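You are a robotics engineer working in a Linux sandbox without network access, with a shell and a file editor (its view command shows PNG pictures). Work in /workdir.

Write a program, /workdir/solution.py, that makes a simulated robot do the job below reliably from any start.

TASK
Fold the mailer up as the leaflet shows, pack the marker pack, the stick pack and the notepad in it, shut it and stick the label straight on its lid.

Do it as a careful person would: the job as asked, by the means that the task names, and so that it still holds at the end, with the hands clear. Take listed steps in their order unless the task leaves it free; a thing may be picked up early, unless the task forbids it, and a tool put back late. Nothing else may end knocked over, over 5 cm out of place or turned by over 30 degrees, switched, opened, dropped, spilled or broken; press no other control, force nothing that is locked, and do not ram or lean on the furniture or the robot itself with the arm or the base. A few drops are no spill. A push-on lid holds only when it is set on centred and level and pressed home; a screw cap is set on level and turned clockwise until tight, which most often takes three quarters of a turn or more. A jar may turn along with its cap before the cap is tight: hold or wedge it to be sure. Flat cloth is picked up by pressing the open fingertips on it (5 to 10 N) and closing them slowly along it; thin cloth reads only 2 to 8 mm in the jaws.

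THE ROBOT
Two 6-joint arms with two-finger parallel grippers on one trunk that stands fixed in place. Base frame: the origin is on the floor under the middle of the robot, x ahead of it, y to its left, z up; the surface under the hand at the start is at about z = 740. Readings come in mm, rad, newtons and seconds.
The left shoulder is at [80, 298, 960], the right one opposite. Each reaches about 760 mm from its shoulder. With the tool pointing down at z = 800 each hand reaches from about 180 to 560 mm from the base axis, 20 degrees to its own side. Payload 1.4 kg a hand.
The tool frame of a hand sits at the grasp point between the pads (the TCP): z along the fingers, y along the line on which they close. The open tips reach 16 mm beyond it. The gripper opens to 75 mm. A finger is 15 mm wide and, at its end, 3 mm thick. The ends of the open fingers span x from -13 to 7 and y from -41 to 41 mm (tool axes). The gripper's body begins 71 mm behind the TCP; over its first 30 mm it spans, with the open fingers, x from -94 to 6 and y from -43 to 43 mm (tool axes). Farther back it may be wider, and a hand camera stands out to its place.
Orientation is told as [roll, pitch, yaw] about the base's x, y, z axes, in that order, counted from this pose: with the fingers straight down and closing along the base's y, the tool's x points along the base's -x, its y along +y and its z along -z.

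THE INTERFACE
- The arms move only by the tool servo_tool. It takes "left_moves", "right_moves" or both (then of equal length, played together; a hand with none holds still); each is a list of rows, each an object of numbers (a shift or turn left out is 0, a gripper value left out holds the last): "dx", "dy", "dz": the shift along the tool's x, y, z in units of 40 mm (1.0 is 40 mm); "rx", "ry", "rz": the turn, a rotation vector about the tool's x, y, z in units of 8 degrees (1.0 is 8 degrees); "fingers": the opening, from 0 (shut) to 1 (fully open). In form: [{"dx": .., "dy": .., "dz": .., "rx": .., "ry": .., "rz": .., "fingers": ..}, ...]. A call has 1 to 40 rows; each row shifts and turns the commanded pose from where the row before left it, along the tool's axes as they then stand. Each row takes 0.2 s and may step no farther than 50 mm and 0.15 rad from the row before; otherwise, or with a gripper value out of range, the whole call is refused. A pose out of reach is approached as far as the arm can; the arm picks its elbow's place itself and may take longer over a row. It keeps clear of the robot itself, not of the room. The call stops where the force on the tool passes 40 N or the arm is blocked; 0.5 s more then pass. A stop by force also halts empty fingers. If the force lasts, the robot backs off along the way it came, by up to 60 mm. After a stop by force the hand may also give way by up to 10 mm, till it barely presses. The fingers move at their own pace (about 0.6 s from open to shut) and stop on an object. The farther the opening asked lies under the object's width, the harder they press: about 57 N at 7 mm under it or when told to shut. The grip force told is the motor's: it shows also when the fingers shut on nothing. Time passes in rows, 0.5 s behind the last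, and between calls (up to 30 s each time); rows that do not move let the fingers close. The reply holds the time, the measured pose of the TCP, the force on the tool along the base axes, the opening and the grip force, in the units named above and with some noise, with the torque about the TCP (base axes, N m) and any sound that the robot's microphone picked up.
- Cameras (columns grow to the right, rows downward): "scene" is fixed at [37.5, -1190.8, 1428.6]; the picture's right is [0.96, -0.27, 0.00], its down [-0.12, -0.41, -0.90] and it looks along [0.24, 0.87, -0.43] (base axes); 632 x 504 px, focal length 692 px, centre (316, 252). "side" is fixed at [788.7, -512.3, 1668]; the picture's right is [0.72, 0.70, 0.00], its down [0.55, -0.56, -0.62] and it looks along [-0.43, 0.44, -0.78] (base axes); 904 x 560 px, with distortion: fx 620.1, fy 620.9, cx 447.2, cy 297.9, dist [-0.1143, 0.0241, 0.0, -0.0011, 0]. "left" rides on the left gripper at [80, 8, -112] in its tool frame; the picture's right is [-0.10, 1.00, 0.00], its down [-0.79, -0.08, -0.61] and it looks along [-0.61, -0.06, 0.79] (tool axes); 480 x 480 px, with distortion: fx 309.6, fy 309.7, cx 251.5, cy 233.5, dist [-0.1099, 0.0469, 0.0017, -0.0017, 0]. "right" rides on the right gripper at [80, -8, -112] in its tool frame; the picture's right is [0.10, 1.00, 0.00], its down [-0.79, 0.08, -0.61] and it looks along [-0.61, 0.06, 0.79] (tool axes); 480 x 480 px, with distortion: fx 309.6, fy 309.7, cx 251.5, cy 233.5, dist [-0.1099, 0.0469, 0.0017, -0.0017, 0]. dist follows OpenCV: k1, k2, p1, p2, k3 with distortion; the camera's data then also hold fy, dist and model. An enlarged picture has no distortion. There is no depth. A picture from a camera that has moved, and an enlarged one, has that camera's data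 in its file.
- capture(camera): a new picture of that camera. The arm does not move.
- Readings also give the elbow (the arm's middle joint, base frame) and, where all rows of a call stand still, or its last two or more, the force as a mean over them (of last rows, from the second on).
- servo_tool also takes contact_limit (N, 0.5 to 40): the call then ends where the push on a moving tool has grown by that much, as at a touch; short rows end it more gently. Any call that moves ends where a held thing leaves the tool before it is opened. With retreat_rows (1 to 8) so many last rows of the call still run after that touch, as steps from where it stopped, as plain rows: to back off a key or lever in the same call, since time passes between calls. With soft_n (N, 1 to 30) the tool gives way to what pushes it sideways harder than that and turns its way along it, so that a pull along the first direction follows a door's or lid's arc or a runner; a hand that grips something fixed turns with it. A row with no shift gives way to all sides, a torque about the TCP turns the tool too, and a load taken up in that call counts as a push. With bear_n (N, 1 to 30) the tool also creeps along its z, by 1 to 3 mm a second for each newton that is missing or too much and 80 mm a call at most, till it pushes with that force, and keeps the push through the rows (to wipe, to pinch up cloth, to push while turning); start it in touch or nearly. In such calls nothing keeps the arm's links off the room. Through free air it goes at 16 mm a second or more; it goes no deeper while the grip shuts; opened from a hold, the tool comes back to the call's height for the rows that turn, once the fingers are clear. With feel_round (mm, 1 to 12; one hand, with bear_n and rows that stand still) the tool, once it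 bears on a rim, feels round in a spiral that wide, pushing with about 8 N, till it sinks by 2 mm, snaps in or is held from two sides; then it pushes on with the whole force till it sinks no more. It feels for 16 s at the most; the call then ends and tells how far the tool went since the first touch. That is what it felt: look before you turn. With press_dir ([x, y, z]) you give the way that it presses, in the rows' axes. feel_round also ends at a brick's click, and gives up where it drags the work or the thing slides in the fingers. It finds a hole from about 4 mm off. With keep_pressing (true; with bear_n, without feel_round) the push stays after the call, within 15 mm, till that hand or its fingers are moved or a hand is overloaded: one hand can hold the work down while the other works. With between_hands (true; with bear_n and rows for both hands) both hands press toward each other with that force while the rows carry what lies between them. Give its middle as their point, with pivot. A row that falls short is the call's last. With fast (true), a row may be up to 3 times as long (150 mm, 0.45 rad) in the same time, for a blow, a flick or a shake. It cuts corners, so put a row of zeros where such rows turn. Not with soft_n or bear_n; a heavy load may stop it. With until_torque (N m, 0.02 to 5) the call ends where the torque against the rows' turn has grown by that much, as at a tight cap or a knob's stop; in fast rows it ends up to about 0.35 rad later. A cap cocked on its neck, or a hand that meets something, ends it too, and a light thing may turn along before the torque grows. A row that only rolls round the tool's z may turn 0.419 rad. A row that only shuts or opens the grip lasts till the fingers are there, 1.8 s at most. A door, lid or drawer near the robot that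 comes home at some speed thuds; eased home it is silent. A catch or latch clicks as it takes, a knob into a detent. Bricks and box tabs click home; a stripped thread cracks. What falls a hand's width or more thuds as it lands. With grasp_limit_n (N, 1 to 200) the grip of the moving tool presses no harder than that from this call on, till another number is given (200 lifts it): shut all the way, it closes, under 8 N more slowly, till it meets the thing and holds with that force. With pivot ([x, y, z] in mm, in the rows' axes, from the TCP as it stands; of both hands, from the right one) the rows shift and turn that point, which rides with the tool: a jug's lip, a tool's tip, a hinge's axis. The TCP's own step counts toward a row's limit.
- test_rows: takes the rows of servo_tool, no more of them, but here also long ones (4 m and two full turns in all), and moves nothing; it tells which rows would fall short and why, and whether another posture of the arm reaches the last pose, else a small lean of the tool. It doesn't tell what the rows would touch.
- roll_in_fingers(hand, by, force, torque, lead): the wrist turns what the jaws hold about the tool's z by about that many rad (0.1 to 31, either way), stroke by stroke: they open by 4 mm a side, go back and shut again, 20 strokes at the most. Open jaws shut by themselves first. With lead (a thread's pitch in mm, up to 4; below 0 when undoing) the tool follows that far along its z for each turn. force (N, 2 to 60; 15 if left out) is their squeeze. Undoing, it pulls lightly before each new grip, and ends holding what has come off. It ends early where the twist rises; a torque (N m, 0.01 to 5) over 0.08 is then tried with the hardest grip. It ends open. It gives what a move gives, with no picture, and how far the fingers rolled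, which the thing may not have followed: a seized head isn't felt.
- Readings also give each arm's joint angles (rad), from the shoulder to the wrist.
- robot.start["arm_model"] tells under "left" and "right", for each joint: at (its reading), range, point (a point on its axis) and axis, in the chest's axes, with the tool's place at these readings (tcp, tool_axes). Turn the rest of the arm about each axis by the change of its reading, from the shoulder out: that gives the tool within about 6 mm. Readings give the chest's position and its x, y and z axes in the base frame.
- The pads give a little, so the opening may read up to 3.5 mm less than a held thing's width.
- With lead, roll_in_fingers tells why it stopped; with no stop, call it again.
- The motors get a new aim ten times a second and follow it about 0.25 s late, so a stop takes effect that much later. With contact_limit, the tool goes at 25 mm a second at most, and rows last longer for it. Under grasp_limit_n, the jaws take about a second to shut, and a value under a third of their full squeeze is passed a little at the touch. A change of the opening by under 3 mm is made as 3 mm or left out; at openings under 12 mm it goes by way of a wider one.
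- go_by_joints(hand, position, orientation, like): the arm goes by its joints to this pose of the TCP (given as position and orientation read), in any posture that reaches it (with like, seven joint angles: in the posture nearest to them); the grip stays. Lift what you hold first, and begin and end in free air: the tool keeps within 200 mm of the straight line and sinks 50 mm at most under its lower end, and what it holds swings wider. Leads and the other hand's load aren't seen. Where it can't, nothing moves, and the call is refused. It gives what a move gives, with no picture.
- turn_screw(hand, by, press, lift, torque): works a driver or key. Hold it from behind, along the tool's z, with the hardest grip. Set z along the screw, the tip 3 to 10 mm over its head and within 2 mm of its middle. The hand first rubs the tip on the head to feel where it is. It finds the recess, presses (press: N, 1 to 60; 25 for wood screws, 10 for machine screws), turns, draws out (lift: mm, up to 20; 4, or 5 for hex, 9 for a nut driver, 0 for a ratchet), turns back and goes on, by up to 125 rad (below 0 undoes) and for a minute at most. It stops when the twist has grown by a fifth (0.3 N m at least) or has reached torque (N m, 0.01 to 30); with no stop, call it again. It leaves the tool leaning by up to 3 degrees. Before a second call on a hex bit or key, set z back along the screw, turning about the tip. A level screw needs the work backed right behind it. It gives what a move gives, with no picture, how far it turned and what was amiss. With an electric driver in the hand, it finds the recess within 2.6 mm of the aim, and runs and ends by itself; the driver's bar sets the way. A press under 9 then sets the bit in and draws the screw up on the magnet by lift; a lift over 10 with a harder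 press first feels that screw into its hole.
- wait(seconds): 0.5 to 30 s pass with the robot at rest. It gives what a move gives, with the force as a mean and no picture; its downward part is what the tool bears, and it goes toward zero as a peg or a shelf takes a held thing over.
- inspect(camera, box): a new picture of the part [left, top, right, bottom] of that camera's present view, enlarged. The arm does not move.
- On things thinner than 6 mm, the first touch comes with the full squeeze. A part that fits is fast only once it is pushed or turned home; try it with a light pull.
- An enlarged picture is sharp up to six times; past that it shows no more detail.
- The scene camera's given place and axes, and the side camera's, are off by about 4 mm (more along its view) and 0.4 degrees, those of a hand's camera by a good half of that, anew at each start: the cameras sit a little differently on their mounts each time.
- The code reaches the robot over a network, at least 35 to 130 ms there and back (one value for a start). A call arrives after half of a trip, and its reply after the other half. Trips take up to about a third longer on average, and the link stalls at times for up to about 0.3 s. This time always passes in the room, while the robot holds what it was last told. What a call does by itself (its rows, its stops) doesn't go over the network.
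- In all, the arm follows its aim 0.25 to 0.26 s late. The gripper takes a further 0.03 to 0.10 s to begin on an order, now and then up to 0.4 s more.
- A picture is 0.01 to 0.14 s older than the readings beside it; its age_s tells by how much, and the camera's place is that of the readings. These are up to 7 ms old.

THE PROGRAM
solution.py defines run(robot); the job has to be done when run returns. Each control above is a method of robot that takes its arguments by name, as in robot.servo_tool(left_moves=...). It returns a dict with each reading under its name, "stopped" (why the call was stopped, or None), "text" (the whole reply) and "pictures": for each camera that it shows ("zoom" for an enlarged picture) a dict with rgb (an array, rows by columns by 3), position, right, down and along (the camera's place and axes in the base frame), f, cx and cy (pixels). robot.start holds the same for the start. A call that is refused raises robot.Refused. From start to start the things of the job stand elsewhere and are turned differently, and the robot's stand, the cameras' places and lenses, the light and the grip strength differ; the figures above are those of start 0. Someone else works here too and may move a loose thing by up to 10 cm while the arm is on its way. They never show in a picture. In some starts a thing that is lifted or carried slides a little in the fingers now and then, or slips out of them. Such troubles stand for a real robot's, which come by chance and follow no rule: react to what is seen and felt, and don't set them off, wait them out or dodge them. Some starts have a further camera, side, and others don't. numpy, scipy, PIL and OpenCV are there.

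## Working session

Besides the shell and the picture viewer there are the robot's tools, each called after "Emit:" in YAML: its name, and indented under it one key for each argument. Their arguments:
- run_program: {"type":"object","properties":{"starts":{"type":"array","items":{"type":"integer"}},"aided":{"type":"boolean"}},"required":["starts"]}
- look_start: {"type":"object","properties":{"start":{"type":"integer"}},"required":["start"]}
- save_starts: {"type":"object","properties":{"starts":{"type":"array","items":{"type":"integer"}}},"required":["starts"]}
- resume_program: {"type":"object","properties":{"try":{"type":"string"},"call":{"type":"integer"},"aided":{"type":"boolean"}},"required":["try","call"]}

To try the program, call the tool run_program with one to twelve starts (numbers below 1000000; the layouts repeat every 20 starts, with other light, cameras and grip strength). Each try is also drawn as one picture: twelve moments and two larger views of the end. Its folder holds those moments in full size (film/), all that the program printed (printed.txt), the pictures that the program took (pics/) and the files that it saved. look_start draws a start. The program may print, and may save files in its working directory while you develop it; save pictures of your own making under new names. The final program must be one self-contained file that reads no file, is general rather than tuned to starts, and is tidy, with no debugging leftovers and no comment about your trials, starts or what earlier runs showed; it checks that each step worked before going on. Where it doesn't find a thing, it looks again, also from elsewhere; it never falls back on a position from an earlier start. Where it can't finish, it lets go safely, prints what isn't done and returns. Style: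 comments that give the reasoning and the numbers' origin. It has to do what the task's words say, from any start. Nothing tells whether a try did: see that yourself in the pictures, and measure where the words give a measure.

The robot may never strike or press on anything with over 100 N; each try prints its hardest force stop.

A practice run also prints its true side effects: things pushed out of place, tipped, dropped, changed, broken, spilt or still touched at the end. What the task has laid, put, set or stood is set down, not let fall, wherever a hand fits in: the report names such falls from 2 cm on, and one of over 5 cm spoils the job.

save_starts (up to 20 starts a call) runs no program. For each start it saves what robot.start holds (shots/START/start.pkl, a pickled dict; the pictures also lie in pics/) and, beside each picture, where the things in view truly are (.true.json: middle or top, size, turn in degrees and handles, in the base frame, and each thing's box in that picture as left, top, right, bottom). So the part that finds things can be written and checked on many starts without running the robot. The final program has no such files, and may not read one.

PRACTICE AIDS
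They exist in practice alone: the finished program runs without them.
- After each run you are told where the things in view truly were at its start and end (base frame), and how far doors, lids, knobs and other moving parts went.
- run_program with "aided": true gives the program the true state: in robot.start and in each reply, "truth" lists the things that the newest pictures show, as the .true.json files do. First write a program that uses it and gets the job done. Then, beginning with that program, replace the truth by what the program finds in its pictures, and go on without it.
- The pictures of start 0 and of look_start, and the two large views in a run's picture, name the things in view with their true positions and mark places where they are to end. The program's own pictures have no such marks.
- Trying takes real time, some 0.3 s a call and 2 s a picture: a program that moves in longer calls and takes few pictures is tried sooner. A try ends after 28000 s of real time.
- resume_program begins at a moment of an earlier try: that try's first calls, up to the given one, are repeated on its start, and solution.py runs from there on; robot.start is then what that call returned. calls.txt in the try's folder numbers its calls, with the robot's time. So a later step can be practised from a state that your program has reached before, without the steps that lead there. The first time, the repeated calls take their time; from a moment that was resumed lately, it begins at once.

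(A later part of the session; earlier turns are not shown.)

```bash
cd /workdir; sed -n '/#937/,/#968/p' runs/115_start122/log.txt | cut -c1-120 | tail -13; cat src/j_label.py; grep -n "def handy" -A10 src/a_geo.py
```

```text
  .#949 travel r(-56,-99,171) e(-1,0,0) F(4,-4,-1) o26    > 
 #953 look4 [431,20,-76] e(1,2)-0.3 sh0.90 
  .#954 travel r(305,-223,190) e(-1,-1,0) F(-1,-3,-2) o26    > 
  .#955 travel l(-65,-56,88) e(14,9,11) F(-2,-2,1) o26    > 
  .#956 pinch l(-30,-57,60) e(16,8,13) F(-2,-2,1) o26    > 
  .#957 pinch l(-28,-55,61) e(18,10,14) F(-1,-1,3) o2    > at=(442,22,-77,0) front=89 lid=5
  .#959 bear l(-29,-54,60) e(17,10,13) F(0,0,2) o2    > 
  .#960 bear l(-29,-54,59) e(17,10,12) F(-2,-3,11) o2    > 
  .#961 bear l(-30,-54,58) e(16,10,11) F(0,0,9) o2    > 
  .#962 travel r(82,-52,233) e(0,-2,-1) F(2,-6,-2) o26    > 
 #966 look3 [442,22,-77] e(0,2)-0.6 sh0.92 lid=5+0
  .#967 travel r(20,57,236) e(0,1,0) F(1,-5,-2) o46    > 
  .#968 shut r(20,56,205) e(0,-2,-1) F(1,-6,0) o46    > lid=14 flap=75


# ------------------------------------------------------------------ the label

LID = 66.0                  # height of the shut lid's top
LABEL_PLACE = 20.0          # the label's middle along the mailer's x, as the leaflet shows it
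FREE_END = 71.0             # what is left of the label beyond the jaws
TAB = LABEL[1] / 3          # the end that juts out from the feeder bends up over this length


class Sheet:
    """The label in the jaws. Its frame lies in the gripped end, where that leaves the jaws; the
    rest droops."""

    def __init__(self, origin, axes, droop=7.0):
        self.origin, self.axes, self.droop = origin, axes, droop

    def moved(self, changes):
        x, y, yaw, droop = (changes.get(name, 0) for name in (*POSE, 'droop'))
        return Sheet(self.origin + self.axes @ vec(x, y, 0), self.axes @ turn(Z, yaw), self.droop + droop)

    def hulls(self):
        ends = self.axes @ turn(X, -self.droop) @ Y * FREE_END, self.axes @ Y * (FREE_END - LABEL[1])
        return [np.array([self.origin + x * self.axes[:, 0] + y for x in (-30, 30) for y in (0 * Z, end)]) for end in ends]

    def grip(self, swing, finger):
        """The shut jaws on this sheet, swung to one side in its plane, with one finger or the other on top."""
        return Aim(self.origin + self.axes @ vec(14 * sin(swing), -7 * abs(sin(swing)), 0),
                   tool_axes(finger * self.axes[:, 2], self.axes @ vec(-sin(swing), cos(swing), 0)), -10)

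    def takes(self, aim, to):
        """Where an aim that holds this sheet has to go to bring it to another's place."""
        rot = to.axes @ self.axes.T
        return aim.but(at=to.origin + rot @ (aim.at - self.origin), rot=rot @ aim.rot)


def picking(label, tilt, swing, finger):
    """The lower pad passes the label's end and lifts it on its arc till it lies flat on the pad. The
    label bends only about its short axis, so the pads stay parallel to that. The upper finger has
    to stay above the feeder, which limits how deep the lower one goes."""
    axes, gap = label.axes @ turn(X, -tilt), min(75, 28 / cos(tilt))
    held, deepest = LABEL[1] - FREE_END, min(18, gap * cos(tilt) - 5) / sin(tilt)

    def aim(angle, beyond):
        end = label.at(0, -TAB / 2 - TAB * cos(angle), FEEDER[2] + TAB * sin(angle))
        return Sheet(end + beyond * axes[:, 1], axes).grip(swing, finger).but(gap=gap, finger=-finger)

    arc = [aim(share * tilt, min(deepest, 18) * (1 - share) + held * share) for share in np.linspace(0, 1, 5)]
    start = arc[0].but(-6 * finger * arc[0].rot[:, 1])
    return [start.but(-45 * start.rot[:, 2]), start, *arc]


def laying(box, tilt=42):
    """Places of the label: over the lid, then on an arc about its far end, which touches and sticks first."""
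    def place(angle, rise=0):
        reach = np.interp(angle, (8, tilt), (FREE_END - 3, FREE_END - 1))
        return Sheet(box.at(LABEL_PLACE, LABEL[1] / 2 - reach * cos(angle), LID + rise + reach * sin(angle)), box.axes @ turn(X, -tilt))

    return [place(tilt + 7, 25), *[place(angle) for angle in np.linspace(tilt + 7, 7, 5)]]


class Labeller(Worker):
    side = 'right'

    def lay_aims(self, box, swing, finger):
        over, *_, down = (sheet.grip(swing, finger).but(gap=14) for sheet in laying(box))
        return [over, down, down.but(-35 * box.axes[:, 1] + 8 * Z)]

    def choose(self, box):
        """How to take the label, as (tilt, swing, finger): the first way that leaves room for taking
        it and for laying it on this mailer, else the one with the most."""
        room, best = self.room, (-np.inf, None)
        for tilt, swing, finger in itertools.product((45, 35, 55, 25, 65, 72, 80), (0, 15, -15, 30, -30), (-1, 1)):
            path = picking(self.eyes.label, tilt, swing, finger)
            gap = room.clearance(self.side, [*path[:2], path[-1], path[-1].but(80 * Z)], [box], floor=best[0])
            if gap > best[0]:
                gap = min(gap, max(room.clearance(self.side, self.lay_aims(box, swing, finger), [box]), -100))
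                best = max(best, (gap, (tilt, swing, finger)), key=lambda own: own[0])
            if gap > 4:
                break
        if best[1] is None:
            raise Unfinished('the label is out of reach')
        return best[1]

    def needs(self, place):
        """What gives, for a mailer near this place, the aims that must have room to lay the label."""
        shut = Mailer(*place, dict.fromkeys(PANELS, 90.0))
        _, swing, finger = self.choose(shut)
        return lambda box: self.lay_aims(box, swing, finger)

    def settle(self, aim):
        """Goes to an aim, and on by what the hand reads to be short of it. Gives that lead."""
        arm, lead = self.rig.arms[self.side], np.zeros(3)
        for _ in range(2):
            self.rig.go(self.side, aim.but(lead), step=8)
            self.rig.wait(0.5)
            lead = lead + np.clip(aim.at - arm.here(aim.finger).at, -6, 6)
        self.rig.go(self.side, aim.but(lead), step=8)
        return lead

    def views_of(self, target, side, places):
        """Pictures from the first two of these (heading, slope) that a hand can take up."""
        views, other = [], self.rig.arms[OTHER[side]].sweep()
        for heading, slope in places:
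            aims = [[view_aim(target, -SIGN[side] * heading, slope, far, roll)] for roll in (0, 30, -30) for far in (290, 340, 400)]
            if len(views) < 2:
                (aim,), space = self.room.best(side, aims, [self.box], other, enough=15, touching=0)
                views += [self.eyes.take_from(side, aim)] if space > 10 else []
        return views

    def views_from_above(self, target):
        self.room.travel(OTHER[self.side], self.room.park(OTHER[self.side]))
        return self.views_of(target, self.side, ((0, 75), (-40, 65), (40, 65), (0, 55), (-30, 48), (70, 65)))

    def on_feeder(self, within):
        """Looks for the label within so many mm of its last place."""
        place = self.eyes.label.at(0, 0, FEEDER[2])
        return self.eyes.find_label(self.views_from_above(place), np.linalg.norm((MAP - place)[..., :2], axis=-1) < within)

    def pick(self):
        """Takes the label off the feeder. Gives how it is gripped, as (swing, finger)."""
        rig, room, eyes, side = self.rig, self.room, self.eyes, self.side
        way = self.choose(self.box)
        room.travel(side, picking(eyes.label, *way)[0], margin=10)
        rig.wait(1)
        # Seen from here, the label shows where it is for this very posture of the arm.
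        label = snug(eyes.label, 'label', [eyes.take(side)], x=2, y=2, yaw=1)
        path = picking(label if np.hypot(label.x - eyes.label.x, label.y - eyes.label.y) < 12 else eyes.label, *way)
        lead = self.settle(path[0])
        path = [aim.but(lead) for aim in path]
        rig.go(side, path[1], step=8)
        rig.go(side, *path[2:], step=3)
        rig.go(side, path[-1].but(gap=14), step=3)
        rig.go(side, path[-1].but(gap=-10), grasp_limit_n=200)
        rig.wait(1)
        rig.go(side, *[path[-1].but(rise * Z, gap=-10) for rise in (15, 85)], step=6, carrying=True)
        return way[1:]

    def in_hand(self, swing, finger):
        """Gives the label in the jaws, the hand's place for that, and whether the other hand's pictures
        show it. Where they do not, it is taken to lie as it was gripped."""
        self.rig.wait(1)
        here, grip = self.rig.arms[self.side].here().but(gap=-10), Sheet(0 * Z, np.eye(3)).grip(swing, finger)
        gripped = Sheet(here.at - here.rot @ grip.rot.T @ grip.at, here.rot @ grip.rot.T)
        views = self.views_of(gripped.hulls()[0].mean(0), OTHER[self.side], itertools.product((-110, -90, -130, -60, -30), (55, 72, 40)))
        sheet = snug(gripped, 'label', views, x=4, y=4, yaw=5, droop=6)
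        corners, shares = sheet.hulls()[0], np.linspace(0.1, 0.9, 9)
        inside = corners[0] + shares[:, None, None] * (corners[1] - corners[0]) + shares[:, None] * (corners[2] - corners[0])
        seen = bool(views) and evidence(views, 'label', inside).mean() > -0.2 and np.linalg.norm(sheet.origin - gripped.origin) < 20
        return sheet if seen else gripped, here, seen

    def fetch(self):
        """Brings the label over the lid. Gives how it is gripped, where it is, and the hand's place for that."""
        arm, side = self.rig.arms[self.side], self.side
        if not self.on_feeder(160):
            raise Unfinished('the label is out of sight')
        for _ in range(3):
            way, gone = self.pick(), False
            for _ in range(2):
                over = laying(self.box)[0]
                grip = over.grip(*way)
                arm.load = np.array([[*(corner - grip.tcp) @ grip.rot, 12] for corner in over.hulls()[0]])
                self.room.travel(side, grip, step=25, carrying=True)
                self.holding[side] = arm.aim
                self.look()
                sheet, grip, seen = self.in_hand(*way)
                if seen or gone:
                    self.room.travel(OTHER[side], self.room.park(OTHER[side], 0))
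                    arm.load = arm.load[:0]
                    return way, sheet, grip
                del self.holding[side]
                gone = not self.on_feeder(25)
                if not gone:
                    break
            arm.load = arm.load[:0]
        raise Unfinished('could not take the label')

    def stick(self):
        rig, room, side, other = self.rig, self.room, self.side, OTHER[self.side]
        arm, (way, sheet, grip) = rig.arms[side], self.fetch()
        path = [sheet.takes(grip, place) for place in laying(self.box)]
        (press,), space = self.fingertip(other, [[self.box.at(x, y, LID)] for x, y in ((LABEL_PLACE, 10), (0, 25), (-60, 10))], path[-1:], -12 * Z)
        lead = self.settle(path[0])
        rig.go(side, *[aim.but(lead) for aim in path[1:]], step=6, carrying=True)
        # The jaws would drag the mailer along by the label's glue, so the other hand presses on it first.
        self.holding[side] = arm.aim
        if space > 0 and room.travel(other, press.but(30 * Z)):
            self.press({other: press}, 12)
        aim = arm.aim.but(gap=0).seen_from(-way[1]).but(gap=14)
        rig.go(side, aim, step=8)
        rig.go(side, *[aim.but(-far * self.box.axes[:, 1] + far / 10 * Z) for far in (8, 16, 30, 45)], step=6)
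        del self.holding[side]
        self.let_go(*list(self.holding))
        self.stand_clear()

    def on_lid(self):
        self.look()
        box = self.box
        views = self.views_from_above(box.at(0, 0, LID))
        label = find_block(views, 'label', LABEL, LID, Block(box.x, box.y, box.yaw, (207, 129, LID)).flat_gap(MAP) == 0)
        if not label:
            raise Unfinished('the label is not on the lid')
        return Block(label.x, label.y, box.yaw + wrap(2 * (label.yaw - box.yaw)) / 2, LABEL, LID)

    def check(self):
        """Looks the finished mailer over."""
        label = self.on_lid()
        off, askew = np.linalg.norm(label.at(0, 0) - self.box.at(LABEL_PLACE, 0)), abs(label.yaw - self.box.yaw)
        print(f'The label is {off:.0f} mm from its place and {askew:.0f} degrees askew.')
        self.look({'lid': 90})
        if self.box.folds['lid'] < 84:
            raise Unfinished('the lid has come open')

    def smooth(self):
        """Presses the label down all along, with the open fingertips."""
        label, side = self.on_lid(), self.side
        across, ahead, _ = label.axes.T
        plans = [[Aim(label.at(0, y, LID), tool_axes(-across, leaning(ahead, pitch)), 36, push=-12 * Z) for y in (32, 0, -32)]
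                 for pitch in (10, 20, 30, 40)]
        for aim in self.room.best(side, plans, [self.box], enough=10)[0]:
            self.room.travel(side, aim.but(20 * Z, push=0 * Z))
            self.press({side: aim.but(push=0 * Z)}, 12)
            self.rig.wait(1)
            self.let_go(side)
286:    def handy(self, q):
287-        """Whether the arm is neither folded up so far that its camera meets the upper arm, nor near full
288-        stretch (the elbow at 14 degrees), where it locks and reads forces wrongly."""
289-        p, rot, points, _ = self.links(q)
290-        return q[2] > np.radians(30) and sphere_gap(placed(self.behind, p, rot), _beads(points[1], points[2], 45, 38)) > 0
291-
292-    def spheres(self, q, gap, load):
293-        """The whole arm as spheres: load, gripper, roll motor, wrist motor and bracket, forearm, elbow."""
294-        p, rot, points, axes = self.links(q)
295-        hand = placed(np.vstack([load, gripper_spheres(5 * int(np.ceil(max(gap, 0) / 5))), self.behind]), p, rot)
296-        wrist = p + rot @ vec(-44, 0, -166)
```

```bash
cd /workdir; sed -n '/#891/,/#955/p' runs/115_start122/log.txt | grep -vE "shut r|look" | cut -c1-125
```

```text
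  .#892 travel r(20,83,234) e(0,0,-1) F(0,-4,-2) o46    > 
  .#896 withdraw r(0,77,233) e(-20,40,70) F(1,-4,-1) o46    > at=(441,29,-76,1) front=88 lid=20 flap=55 inner-=91
  .#897 withdraw r(58,64,267) e(-9,31,51) F(-1,0,-2) o46    > lid=6
  .#898 withdraw l(-47,-58,57) e(15,11,10) F(0,0,-3) o26    > at=(440,29,-76,0) front=89
  .#899 withdraw l(-88,-59,114) e(14,9,10) F(0,0,-2) o26    > 
  .#900 travel l(-77,-76,319) e(-3,-4,10) F(-3,-2,-3) o26    > top+=89 inner+=90
  .#904 travel r(111,-101,267) e(-1,1,1) F(1,3,2) o46    > 
  .#909 travel r(310,-238,189) e(-1,-4,-1) F(0,0,1) o46    > 
  .#910 travel l(-67,-58,86) e(13,6,9) F(0,-1,2) o26    > 
  .#911 pinch l(-30,-56,60) e(16,9,14) F(-3,-1,1) o26    > 
  .#912 pinch l(-28,-56,61) e(18,9,14) F(-2,0,2) o2    > at=(450,30,-77,0) lid=4
  .#914 bear l(-28,-55,60) e(18,10,13) F(4,3,0) o2    > 
  .#915 bear l(-29,-55,59) e(17,9,13) F(-4,-2,12) o2    > 
  .#916 bear l(-30,-55,59) e(16,10,12) F(0,0,7) o2    > 
  .#917 travel r(81,-53,234) e(0,-3,-1) F(1,-5,-3) o46    > 
  .#922 travel r(21,58,236) e(1,1,0) F(1,-7,-3) o46    > lid=0 flap=56
  .#926 withdraw r(18,69,192) e(-2,36,30) F(6,2,12) o47    > flap=83
  .#927 withdraw r(63,26,215) e(-3,0,2) F(0,0,-1) o46    > lid=6 flap=63
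  .#928 withdraw l(-28,-65,61) e(17,11,14) F(0,-1,-2) o26    > 
  .#929 withdraw l(-83,-68,104) e(14,9,10) F(3,2,-1) o26    > 
  .#930 travel l(-70,-80,320) e(-1,-4,11) F(-3,-2,-3) o26    > 
  .#933 travel r(118,-93,266) e(1,2,0) F(0,3,3) o46    > 
  .#938 travel l(-321,-75,182) e(7,17,-8) F(0,1,0) o26    > 
  .#939 travel r(81,-61,76) e(2,3,-1) F(0,-3,0) o26    > 
  .#940 pinch r(47,-67,45) e(1,-2,-1) F(0,-1,2) o26    > 
  .#941 pinch r(46,-64,44) e(0,1,-2) F(1,-2,1) o3    > at=(452,30,-77,0) front=90
  .#943 lead_to r(54,-85,45) e(1,1,-2) F(0,-3,3) o3    > at=(431,19,-76,0) front=89
  .#944 withdraw r(47,-62,44) e(1,3,-2) F(0,-3,1) o26    > at=(431,20,-76,0) front=90
  .#945 withdraw r(79,-63,76) e(0,2,-1) F(0,1,-3) o26    > 
  .#946 travel l(-142,-36,133) e(12,9,5) F(-1,1,2) o26    > 
  .#949 travel r(-56,-99,171) e(-1,0,0) F(4,-4,-1) o26    > 
  .#954 travel r(305,-223,190) e(-1,-1,0) F(-1,-3,-2) o26    > 
  .#955 travel l(-65,-56,88) e(14,9,11) F(-2,-2,1) o26    > 
```

```bash
cd /workdir && ls src && wc -l src/*.py && cat mk.sh mkx.sh && cat exp.py && ls runs | tail -20
```

```text
a_geo.py
b_motion.py
c_room.py
d_eye.py
d_find.py
dev.py
e_paths.py
f_work.py
g_pack.py
h_tray.py
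i_lid.py
j_label.py
k_main.py
   336 src/a_geo.py
   239 src/b_motion.py
   146 src/c_room.py
   254 src/d_eye.py
   395 src/d_find.py
   135 src/dev.py
   207 src/e_paths.py
   271 src/f_work.py
   196 src/g_pack.py
   228 src/h_tray.py
   154 src/i_lid.py
   224 src/j_label.py
    46 src/k_main.py
  2831 total
#!/bin/bash
cat "$@" > /workdir/solution.py && python3 -m py_compile /workdir/solution.py && echo built
#!/bin/bash
cd /workdir; ./mk.sh src/[a-c]_*.py src/d_eye.py src/d_find.py $(ls src/[e-k]_*.py) src/dev.py ${1:-exp.py}
def run(robot):
    def fix(rig, room, eyes):
        rig.take(robot.start); room.holding.clear(); rig.robot.n = 835; rig.limit = 1000
        for side, arm in rig.arms.items():
            arm.rest(); rig.pin(side)
        room.box = Mailer(450, 20, -74, room.box.folds | {'lid': 56, 'flap': 90})
    drive(robot, [fix, 'shut'], '106_start122/cp_w+')
106_start122
106_start123
106_start124
106_start126
106_start129
106_start132
106_start133
106_start134
106_start136
106_start137
106_start138
107_start122
108_start122
109_start122
110_start122
111_start122
112_start122
113_start122
114_start122
115_start122
```

```bash
cd /workdir && cat src/i_lid.py
```

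```text
# ------------------------------------------------------------ shutting the lid

class Closer(Mover):
    best_place = vec(410, 15, -90)

    def clamp(self, worker, plans, box):
        """The idle hand presses the tray on the table by its front wall, where that leaves the most room
        for one of the worker's plans. Tells whether it holds."""
        side, found = OTHER[worker], []
        for plan in plans:
            own = self.room.clearance(worker, plan, [box])
            (hold,), room = self.room.best(side, [[grip] for grip in wall_grips(self.box, side)], other=self.rig.arms[worker].sweep(plan), enough=7)
            found.append((min(own, room, 7), hold.but(gap=-10)))
        aim = max(found, key=lambda pair: pair[0])[1]
        if self.pinch(side, aim, 26, 40):
            self.holding[side] = self.bear(side, aim, 12, 3)
        else:
            self.withdraw(side, 26)
        self.look({'lid': self.box.folds['lid']})
        return side in self.holding

    def beside_holder(self, side, plans, box, count=None):
        """The plan whose first aims have the most room."""
        other = self.rig.arms[OTHER[side]].sweep([self.holding[OTHER[side]]])
        return max(plans, key=lambda plan: (self.rig.arms[side].reaches(plan), min(self.room.clearance(side, plan[:count], [box], other), 15)))

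    def wing(self, sign):
        rig, side, name = self.rig, HAND[sign], named('wing', sign)
        paths = lambda box: wing_twist(box, sign) + wing_squeeze(box, sign)[:-1]

        def attempt(failed):
            self.make_room(lambda box: {side: paths(box)})
            if not self.clamp(side, [paths(self.box)], self.box.without(name)):
                return
            if self.box.folds[name] < 40:
                path = wing_twist(self.box, sign)
                if self.pinch(side, path[0], 36, 30):
                    rig.go(side, *path[1:], step=20)
                    rig.wait(4)
                    rig.go(side, *path[-2:-5:-1], step=20)
                self.withdraw(side)
                self.look({name: 58, 'lid': self.box.folds['lid']})
            if self.box.folds[name] >= 40:
                path = wing_squeeze(self.box, sign, max(15 - 3 * failed, 10))
                self.reach(side, path[0])
                for aim in path[1:]:
                    rig.go(side, aim, step=12)
                rig.wait(SETTING)
                rig.go(side, *[aim.but(push=0 * Z) for aim in path[-2:-5:-1] + [path[-4].but(-70 * path[0].rot[:, 2])]], step=20)
                self.room.box = self.box.but({name: 92})
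            self.withdraw(OTHER[side], 26)
            self.look({own: self.box.folds[own] for own in (name, 'lid')})

        self.achieve('fold a wing of the lid in', lambda: self.box.folds[name] > 81, attempt)


class Shutter(Closer):
    """Works farther out and turned toward the right shoulder, as that hand has to lie nearly level
    between the mailer and the chest."""

    best_place = vec(435, 20, -76)
    side = 'right'

    def fold_flap(self):
        rig, side = self.rig, self.side
        path = self.beside_holder(side, flap_paths(self.box), self.box)
        if self.pinch(side, path[1], 46, 40):
            rig.go(side, *path[2:7], step=12, degrees=5)
            rig.wait(2)
            rig.go(side, *path[7:10], step=12)
            rig.wait(4)
            rig.go(side, path[10], step=12)
        self.withdraw(side, 46, 45)
        self.look({'flap': 65, 'lid': 2})

    def shut(self):
        """A flap that lands on the front wall keeps the hand 18 mm too high. The lid is then let up
        again, and brought down with the flap turned in further."""
        rig, side = self.rig, self.side
        paths = [self.beside_holder(side, shut_paths(self.box, more), self.box.without('flap', 'lid'), 4) for more in (0, 5, 10)]
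        too_high = lambda aim, by: rig.arms[side].here(-1).at[2] > aim.at[2] + by
        self.reach(side, paths[0][0])
        for aim in paths[0][1:4]:
            rig.go(side, aim, step=12)
        if too_high(paths[0][3], 18):
            self.withdraw(side, 46, 70)
            self.withdraw(OTHER[side], 26, 70)
            return self.look({'lid': 10, 'flap': 65})
        self.withdraw(OTHER[side], 26, 70)
        rig.go(side, paths[0][4], step=12)
        for path in paths:
            for aim in path[5:10]:
                rig.go(side, aim, step=12)
            if not too_high(path[9], 10):
                break
            rig.go(side, *path[8:5:-1], step=12)
        else:
            self.withdraw(side, 70, 70)
            return self.look({'lid': 25, 'flap': 65})
        self.press_home(path[10:])

    def press_home(self, path):
        rig, side = self.rig, self.side
        for aim in path:
            rig.go(side, aim, step=8)
        self.bear(side, path[-1], 15, 4)
        rig.wait(SETTING)
        rig.go(side, path[-1].but(10 * Z, push=0 * Z), path[-1].but(90 * Z, push=0 * Z), step=15)
        self.room.box = self.box.but({'flap': 90})
        self.look({'lid': 90})

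    def reopen(self):
        """The front wall now lies under the flap, so the left hand bears on top of its side wall."""
        rig, side = self.rig, self.side
        path, _ = self.room.best(side, reopen_paths(self.box), enough=0)
        self.hold(OTHER[side], [(-100, y) for y in (-30, -45, -10)], path, 12, height=68)
        self.reach(side, path[0])
        rig.go(side, *path[1:], step=12)
        rig.wait(SETTING)
        back = path[-4].but(push=0 * Z)
        rig.go(side, path[-2], path[-3], back, back.but(-70 * back.rot[:, 2]), step=15)
        self.room.box = self.box.but({'lid': 0})
        self.let_go(OTHER[side])
        self.look({'lid': 0, 'flap': self.box.folds['flap']})

    def tuck_in(self, later):
        """later(box) gives aims that must have room at the shut mailer."""
        def paths(box):
            upright = box.but({'lid': 0, 'flap': 0})
            return {self.side: flap_paths(upright)[0] + shut_paths(upright)[0] + later(box)}

        def attempt(failed):
            if self.box.folds['lid'] > 9:
                self.look({'lid': self.box.folds['lid'], 'flap': min(self.box.folds['flap'], 60)})
                if self.box.folds['lid'] > 62 and self.box.local(flap_edge(self.box))[1] > -70:      # the flap is inside
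                    path = shut_paths(self.box)[0][-2:]
                    self.reach(self.side, path[0].but(40 * Z, push=0 * Z))
                    return self.press_home(path)
                self.reopen()
                if self.box.folds['lid'] > 9:
                    return
            self.make_room(paths)
            if self.clamp(self.side, (flap_paths if self.box.folds['flap'] < 45 else shut_paths)(self.box), self.box.without('flap', 'lid')):
                if self.box.folds['flap'] < 45:
                    self.fold_flap()
                if self.box.folds['flap'] >= 45:
                    self.shut()
                else:
                    self.withdraw(OTHER[self.side], 26)

        self.achieve('shut the lid', lambda: self.box.folds['lid'] > 85, attempt, 5)
        self.room.box = self.box.but(dict.fromkeys(list(PANELS)[1:], 90))
```

```bash
cd /workdir && cat src/b_motion.py src/c_room.py
```

```text
class Aim:
    """A place for one hand: the tool has the axes `rot`, its fingers are `gap` mm apart, and the
    end of one finger (`finger` = -1 or 1 along the tool's y; 0 is midway between the two) is at
    `at`. The hand pushes with the force `push`, at a point that lies `lever` from that end.
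    `box` is the mailer as it will then stand, where the hand has changed it on the way."""

    def __init__(self, at, rot, gap=0.0, finger=0, push=(0, 0, 0), lever=(0, 0, 0), box=None):
        self.at, self.rot, self.gap, self.finger, self.box = np.array(at, float), rot, gap, finger, box
        self.push, self.lever = np.array(push, float), np.array(lever, float)

    def but(self, by=(0, 0, 0), **changes):
        new = Aim(**(vars(self) | changes))
        new.at = new.at + by
        return new

    @property
    def tcp(self):
        return self.at - self.rot @ vec(0, self.finger * max(self.gap, 0) / 2, 16)

    def seen_from(self, finger):
        return self.but(self.rot[:, 1] * (finger - self.finger) * max(self.gap, 0) / 2, finger=finger)

    def toward(self, goal, share):
        own = self.seen_from(goal.finger)
        mix = lambda a, b: a + share * (b - a)
        rot = own.rot @ turn(share * turn_vector(own.rot.T @ goal.rot))
        return Aim(mix(own.at, goal.at), rot, mix(own.gap, goal.gap), goal.finger, mix(own.push, goal.push),
                   mix(own.lever, goal.lever))


class Arm:
    """One arm: what it was last told, what it reads, and how its readings are off."""

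    def __init__(self, start, side):
        self.side, self.chain = side, Chain(start, side)
        self.error, self.true = np.zeros(12), self.chain
        self.load = np.zeros((0, 4))        # spheres of what the jaws carry, in the tool's frame
        self.read(start)
        self.rest()

    def read(self, reply):
        get = lambda name: reply[f'{self.side}_{name}']
        self.reading = vec(*get('position')), Rotation.from_euler('xyz', get('orientation')).as_matrix() @ DOWN
        self.q = self.chain.solve(*self.reading, vec(*get('joint angles'))[MOVING])[0]
        self.force, self.gap = vec(*get('force')), get('opening')

    def rest(self, gap=None):
        """At the start, and after a stop, the command lies where the tool is."""
        self.told, self.aim = self.reading, self.aim_at(self.q, self.gap if gap is None else gap)
        self.wanted, self.drag, self.unsure = self.q, np.zeros(6), False

    def fall_short(self):
        """Where the robot ends a call short of its aims, the command is left at a pose that can only
        be guessed from the readings."""
        self.wanted, self.aim, self.unsure = self.q, self.aim_at(self.q, self.aim.gap).but(push=self.aim.push, lever=self.aim.lever), True
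        self.told = self.command(self.aim)

    def correct(self):
        """Takes up the errors found so far."""
        self.true = self.chain.off_by(self.error)
        self.aim = self.aim_at(self.wanted, self.aim.gap).but(push=self.aim.push, lever=self.aim.lever)

    def aim_at(self, q, gap):
        position, rot = self.true.pose(q)
        return Aim(position + 16 * rot[:, 2], rot, gap)

    def here(self, finger=0):
        return self.aim_at(self.q, self.gap).seen_from(finger)

    def joints_for(self, aim, near=None):
        """Joint angles for an aim and their miss: near the given ones if that reaches it, else
        from a half-bent arm that points at the aim."""
        found = [] if near is None else [self.true.solve(aim.tcp, aim.rot, near)]
        if not found or found[0][1] > 1:
            way = aim.at - self.true.points[0]
            q = np.r_[np.arctan2(way[1], way[0]) * self.true.axes[0, 2], np.radians([35, 100, 45, 90, 0])]
            found.append(self.true.solve(aim.tcp, aim.rot, q))
        return min(found, key=lambda result: round(result[1] / 3))

    def bulks(self, aims):
        """For each aim what the arm fills, as (true spheres, spheres as read and as told); None
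        where the aim is out of reach."""
        q, (low, high) = None, self.chain.limits.T
        for aim in aims:
            q, miss = self.joints_for(aim, q)
            asked = q + self.true.give(q, aim.at + aim.lever, aim.push)
            within = miss < 1 and (asked > low + 0.04).all() and (asked < high - 0.04).all() and self.chain.handy(q)
            yield self.bulk(q, aim.gap, *[asked][:int(aim.push.any())]) if within else None

    def bulk(self, q, gap, *asked):
        return (self.true.spheres(q, gap, self.load),
                np.vstack([self.chain.spheres(own, gap, self.load[:0]) for own in (q, *asked)]))

    def sweep(self, aims=()):
        """All that the arm fills at these aims, or else where it now is."""
        bulks = [bulk for bulk in self.bulks(aims) if bulk] or [self.bulk(self.q, self.gap)]
        return tuple(np.vstack(part) for part in zip(*bulks))

    def reaches(self, aims):
        return all(self.bulks(aims))

    def between(self, start, goal):
        """Aims up to a goal, at most 30 mm apart. The tool turns as it does when the joints turn
        evenly, so it never passes the end of the wrist's range."""
        q0, q1 = (self.joints_for(aim, self.wanted)[0] for aim in (start, goal))
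        count = int(max(np.abs(q1 - q0).max() / 0.13, np.linalg.norm(goal.tcp - start.tcp) / 30)) + 1
        aims = []
        for share in np.arange(1, count) / count:
            rot = self.true.pose(q0 + share * (q1 - q0))[1]
            aims.append(Aim(start.tcp + share * (goal.tcp - start.tcp) + 16 * rot[:, 2], rot,
                            start.gap + share * (goal.gap - start.gap)))
        return aims + [goal]

    def rows_to(self, goal, step, degrees):
        """The wrist follows its aim about 0.1 s later than the big joints do. That throws the fingers off
        their path by half of the way that the wrist alone carries them in a row, so that is kept short too."""
        wrist_only = np.r_[self.wanted[:3], self.joints_for(goal, self.wanted)[0][3:]]
        swing = np.linalg.norm(self.true.pose(wrist_only)[0] - self.true.pose(self.wanted)[0])
        return max(_rows_needed((self.aim.tcp, self.aim.rot), (goal.tcp, goal.rot), step, degrees),
                   int(swing / min(step, 20)) + 1)

    def command(self, aim):
        """The pose to ask for. It lies beyond the aim by what the soft joints give under the push
        and by what friction holds each one back in the way that it is turning."""
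        q, _ = self.joints_for(aim, self.wanted)
        self.drag, self.wanted = np.clip(self.drag + 2 * (q - self.wanted), -FRICTION, FRICTION), q
        asked = q + self.drag + self.true.give(q, aim.at + aim.lever, aim.push)
        return self.chain.pose(np.clip(asked, *self.chain.limits.T))


def _rows_needed(a, b, step, degrees):
    return max(1, int(np.ceil(max(np.linalg.norm(b[0] - a[0]) / step,
                                  np.degrees(np.linalg.norm(turn_vector(a[1].T @ b[1]))) / degrees) - 1e-6)))


class Rig:
    """The robot, moved by aims in the true base frame."""

    def __init__(self, robot):
        self.robot = robot
        self.arms = {side: Arm(robot.start, side) for side in OTHER}
        self.reply, self.clicks = robot.start, 0

    def take(self, reply):
        self.reply = reply
        self.clicks += reply['text'].count('click')
        for arm in self.arms.values():
            arm.read(reply)
        return reply

    def move(self, paths, step=40, degrees=7.5, carrying=False, **options):
        """Leads each hand through its list of aims; lists for both hands are played together.
        step and degrees are the most that an aim advances in a row of 0.2 s."""
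        paths = {side: [path] if isinstance(path, Aim) else list(path) for side, path in paths.items()}
        arms = {side: self.arms[side] for side in paths}
        rows, heading_for = {side: [] for side in paths}, []
        for index in range(max(map(len, paths.values()))):
            goals = {side: path[min(index, len(path) - 1)] for side, path in paths.items()}
            count = max(arms[side].rows_to(goal, step, degrees) for side, goal in goals.items())
            for share in np.arange(1, count + 1) / count:
                ends = {}
                for side, arm in arms.items():
                    aim = arm.aim.toward(goals[side], share)
                    ends[side] = arm.command(aim), aim.gap
                # A change of push moves the command as well: keep that within a row's limits.
                parts = max(_rows_needed(arms[side].told, pose, max(min(45, 1.3 * step), 10), 8.2)
                            for side, (pose, _) in ends.items())
                for side, (pose, gap) in ends.items():
                    rows[side] += self._rows(arms[side].told, pose, parts, gap)
                    arms[side].told = pose
                heading_for += [index] * parts
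            for side, arm in arms.items():
                arm.aim = goals[side]
        for first in range(0, len(next(iter(rows.values()))), 40):
            self.take(self.robot.servo_tool(**{f'{side}_moves': own[first:first + 40]
                                               for side, own in rows.items()}, **options))
            stop = self.reply['stopped']
            if stop:
                row = re.search(r'row (\d+)', self.reply['text'])
                self.after_stop(paths)
                if carrying or 'left the tool' not in stop or not row:
                    return False
                # Card that glides out of the jaws is no mishap.
                index = heading_for[first + int(row[1]) - 1]
                return self.move({side: path[min(index, len(path) - 1):] for side, path in paths.items()},
                                 step, degrees, **options)
            if 'out of reach' in self.reply['text']:
                self.wait(0.5)
                for arm in arms.values():
                    arm.fall_short()
                return False
        return True

    def after_stop(self, moved):
        """A stop sets the commands of both hands to where they are: an idle one bears down again."""
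        idle = {side: arm.aim for side, arm in self.arms.items() if side not in moved and arm.aim.push.any()}
        for arm in self.arms.values():
            arm.rest(arm.aim.gap)
        if idle:
            self.move(idle, step=15)

    def pin(self, side):
        """Gives a hand in free air an absolute command, the pose that it is at."""
        arm = self.arms[side]
        (position, rot), joints = arm.reading, self.reply[f'{side}_joint angles']
        try:
            self.take(self.robot.go_by_joints(hand=side, position=position.tolist(), like=list(joints),
                                              orientation=Rotation.from_matrix(rot @ DOWN).as_euler('xyz').tolist()))
        except self.robot.Refused:
            return
        arm.rest(arm.aim.gap)
        arm.told = position, rot

    @staticmethod
    def _rows(start, end, count, gap):
        spin = turn_vector(start[1].T @ end[1]) / count
        rows = []
        for i in range(count):
            shift = (start[1] @ turn(spin * i)).T @ (end[0] - start[0]) / count
            values = [*shift / 40, *np.degrees(spin) / 8, np.clip(gap / 75, 0, 1)]
            rows.append(dict(zip(('dx', 'dy', 'dz', 'rx', 'ry', 'rz', 'fingers'), map(float, values))))
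        return rows

    def go(self, side, *aims, **options):
        return self.move({side: aims}, **options)

    def wait(self, seconds):
        if self.take(self.robot.wait(seconds=seconds))['stopped']:
            self.after_stop(())

    def touch(self, side, aim, depth=14, force=6):
        """Lowers the fingers in 2 mm steps from the aim till they bear on something. Returns the
        aim at that height, or None. The force reading holds up to 5 N of joint friction."""
        arm = self.arms[side]
        for down in range(0, depth + 1, 2):
            self.go(side, aim.but(-down * Z), step=15)
            if arm.force[2] > force:
                return aim.but(at=vec(*aim.at[:2], arm.here(aim.finger).at[2] + 0.08 * arm.force[2]))
        return None


# ------------------------------------------------------- finding room to move

CHEST = (130, 370, 870, 930)      # the plate that carries the arms: front, half width, bottom, top; the robot keeps 30 mm off it
SHOULDER = 232                    # how far it keeps the middle of a gripper's body from the foot of that arm
CELL = 5.0                        # mm a cell of the map of the table
MAP = np.stack(np.meshgrid(np.arange(0, 1000, CELL), np.arange(-800, 800, CELL), TABLE, indexing='ij'), -1)[:, :, 0]


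def tool_axes(closing, pointing):
    z = unit(pointing)
    y = unit(closing - z * (closing @ z))
    return np.column_stack([np.cross(y, z), y, z])


def leaning(toward, degrees):
    """A direction that points down and leans by so many degrees toward a level one."""
    return sin(degrees) * toward - cos(degrees) * Z


def on_map(values, points):
    cells = np.rint((points[..., :2] - MAP[0, 0, :2]) / CELL).astype(int)
    return values[np.clip(cells[..., 0], 0, len(values) - 1), np.clip(cells[..., 1], 0, values.shape[1] - 1)]


class Room:
    """What stands on the table, and ways for an arm between it."""

    def __init__(self, rig):
        self.rig = rig
        self.box = None
        self.things = {}        # name -> Block
        self.clutter = np.full(MAP.shape[:2], 1000.0)     # how far each cell is from anything else
        self.holding = {}       # side -> the aim at which that hand holds the mailer
        self.tabs = {-1: 0, 1: 0}       # how many have clicked home on each side

    @contextlib.contextmanager
    def without(self, *names):
        """For planning: these things do not count as in the way."""
        things, self.things = self.things, {name: thing for name, thing in self.things.items() if name not in names}
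        try:
            yield
        finally:
            self.things = things

    def gap(self, spheres, boxes):
        """The least distance of an arm from the table, the things and the mailer in each of these
        states. Clutter counts as 300 mm high."""
        gaps, low = [(spheres[:, 2] - spheres[:, 3]).min() - TABLE], spheres[spheres[:, 2] < TABLE + 330]
        if len(low):
            gaps += [min(panel_gaps(low, box).values()) for box in boxes if box]
            gaps += [thing.gap(low) for thing in self.things.values()]
            gaps.append((on_map(self.clutter, low) - low[:, 3]).min() + 10)
        return min(gaps)

    def gaps(self, side, aims, boxes, other, touching):
        """The arm's least gap at each of these aims, the last mm of the fingers aside; -inf out of reach."""
        for aim, bulk in zip(aims, self.rig.arms[side].bulks(aims)):
            if bulk is None:
                yield -np.inf
                continue
            spheres, (x, y, z, r) = bulk[0], np.vstack(bulk).T
            chest = np.linalg.norm(np.maximum(0, [x - CHEST[0], abs(y) - CHEST[1], CHEST[2] - z, z - CHEST[3]]), axis=0) - r
            body = aim.tcp + aim.rot @ vec(-44, 0, -100)
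            shoulder = np.linalg.norm(body - (*self.rig.arms[side].true.points[0, :2], min(body[2], 900)))
            if touching:
                spheres = spheres[(spheres[:, :3] - aim.at) @ aim.rot[:, 2] < -touching]
            yield min(3 * (chest.min() - 30), shoulder - SHOULDER, self.gap(spheres, [aim.box] if aim.box and touching else boxes),
                      np.inf if other is None else arms_gap(bulk, other))

    def clearance(self, side, aims, boxes=(), other=None, touching=45, floor=-np.inf):
        """The least of those gaps. The count ends early once it is under the floor."""
        least = np.inf
        for gap in self.gaps(side, aims, boxes, other, touching):
            least = min(least, gap)
            if least <= floor:
                break
        return least

    def best(self, side, plans, boxes=(), other=None, enough=np.inf, **options):
        """Of several lists of aims for one job, the first with enough room or else the one with the most."""
        best = plans[0], -np.inf
        for plan in plans:
            room = self.clearance(side, plan, boxes, other, floor=best[1], **options)
            if room > best[1]:
                best = plan, room
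            if room >= enough:
                break
        return best

    def park(self, side, gap=None):
        """A place out to the hand's own side, above all that stands on the table."""
        return Aim((290, 330 if side == 'left' else -330, TABLE + 190), DOWN, self.rig.arms[side].aim.gap if gap is None else gap)

    def make_way(self, side, aims, margin):
        """Parks the other hand, unless it holds the mailer, if it is near these aims."""
        other = OTHER[side]
        if (other not in self.holding and np.linalg.norm(self.rig.arms[other].aim.at - self.park(other).at) > 10
                and arms_gap(self.rig.arms[side].sweep(aims), self.rig.arms[other].sweep()) < margin):
            self.travel(other, self.park(other), apart=0)

    def way(self, side, goal, margin):
        """Aims through free air to a goal: straight, over the top or by way of the hand's own side,
        whichever comes first with that margin; else the best of these and some chance detours."""
        arm, chance = self.rig.arms[side], np.random.default_rng(0)
        start, park = arm.aim.but(push=0 * Z), self.park(side, goal.gap)
        up = lambda aim, height: aim.but(max(0, TABLE + height - aim.at[2]) * Z)
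        front = lambda aim: aim.but(-60 * X + 30 * Z)
        near = lambda aim: aim.but(chance.normal(0, 45, 3) - chance.uniform(0, 90) * aim.rot[:, 2])
        ways = [[], [up(start, 90), up(goal, 90)], [up(start, 150), up(goal, 150)], [front(start), front(goal)],
                [park], [up(start, 130), park, up(goal, 130)], [front(start), park, front(goal)],
                [up(start, 270), up(goal, 270)], [park, up(goal, 270)], [up(start, 270), park]]
        ways += [[near(start), *[near(park)] * (i % 2), near(goal)] for i in range(40)]
        halfway = (arm.wanted + arm.joints_for(goal, arm.wanted)[0]) / 2
        ways += [[arm.aim_at(chance.normal(halfway, np.radians([8, 12, 12, 20, 15, 25])), goal.gap)] for _ in range(50)]
        others, best = self.rig.arms[OTHER[side]].sweep(), (np.inf, None)
        ends = [(aim.at, gap - 2) for aim in (start, goal) for gap in self.gaps(side, [aim], [self.box], others, 0) if gap > -np.inf]
        for way in ways:
            if best[1] is None or arm.reaches(way):
                path, lack = [aim for a, b in zip([start] + way, way + [goal]) for aim in arm.between(a, b)], 0
                for aim, gap in zip(path, self.gaps(side, path, [self.box], others, 0)):
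                    # Where an end is tight, the margin is due only as the hand gets away from there.
                    due = min([margin] + [own + max(0, np.linalg.norm(aim.at - at) - 30) / 4 for at, own in ends])
                    lack += np.clip(due - gap, 0, 100) ** 2
                    if lack >= best[0]:
                        break
                else:
                    best = lack, path
                if lack == 0:
                    break
        return best[1]

    def travel(self, side, goal, margin=14, apart=20, **options):
        """Takes a hand to a goal; if it is held up, once more with a wider margin. The other hand
        makes way if it is not this far apart."""
        arm = self.rig.arms[side]
        arm.correct()
        for more in (0, 20):
            if apart:
                self.make_way(side, arm.between(arm.aim, goal), apart + 2 * more)
            if arm.unsure or np.linalg.norm(arm.told[0] - arm.reading[0]) > 25:
                self.rig.pin(side)
            if self.rig.move({side: self.way(side, goal, margin + more)}, **options):
                return True
        return False
```

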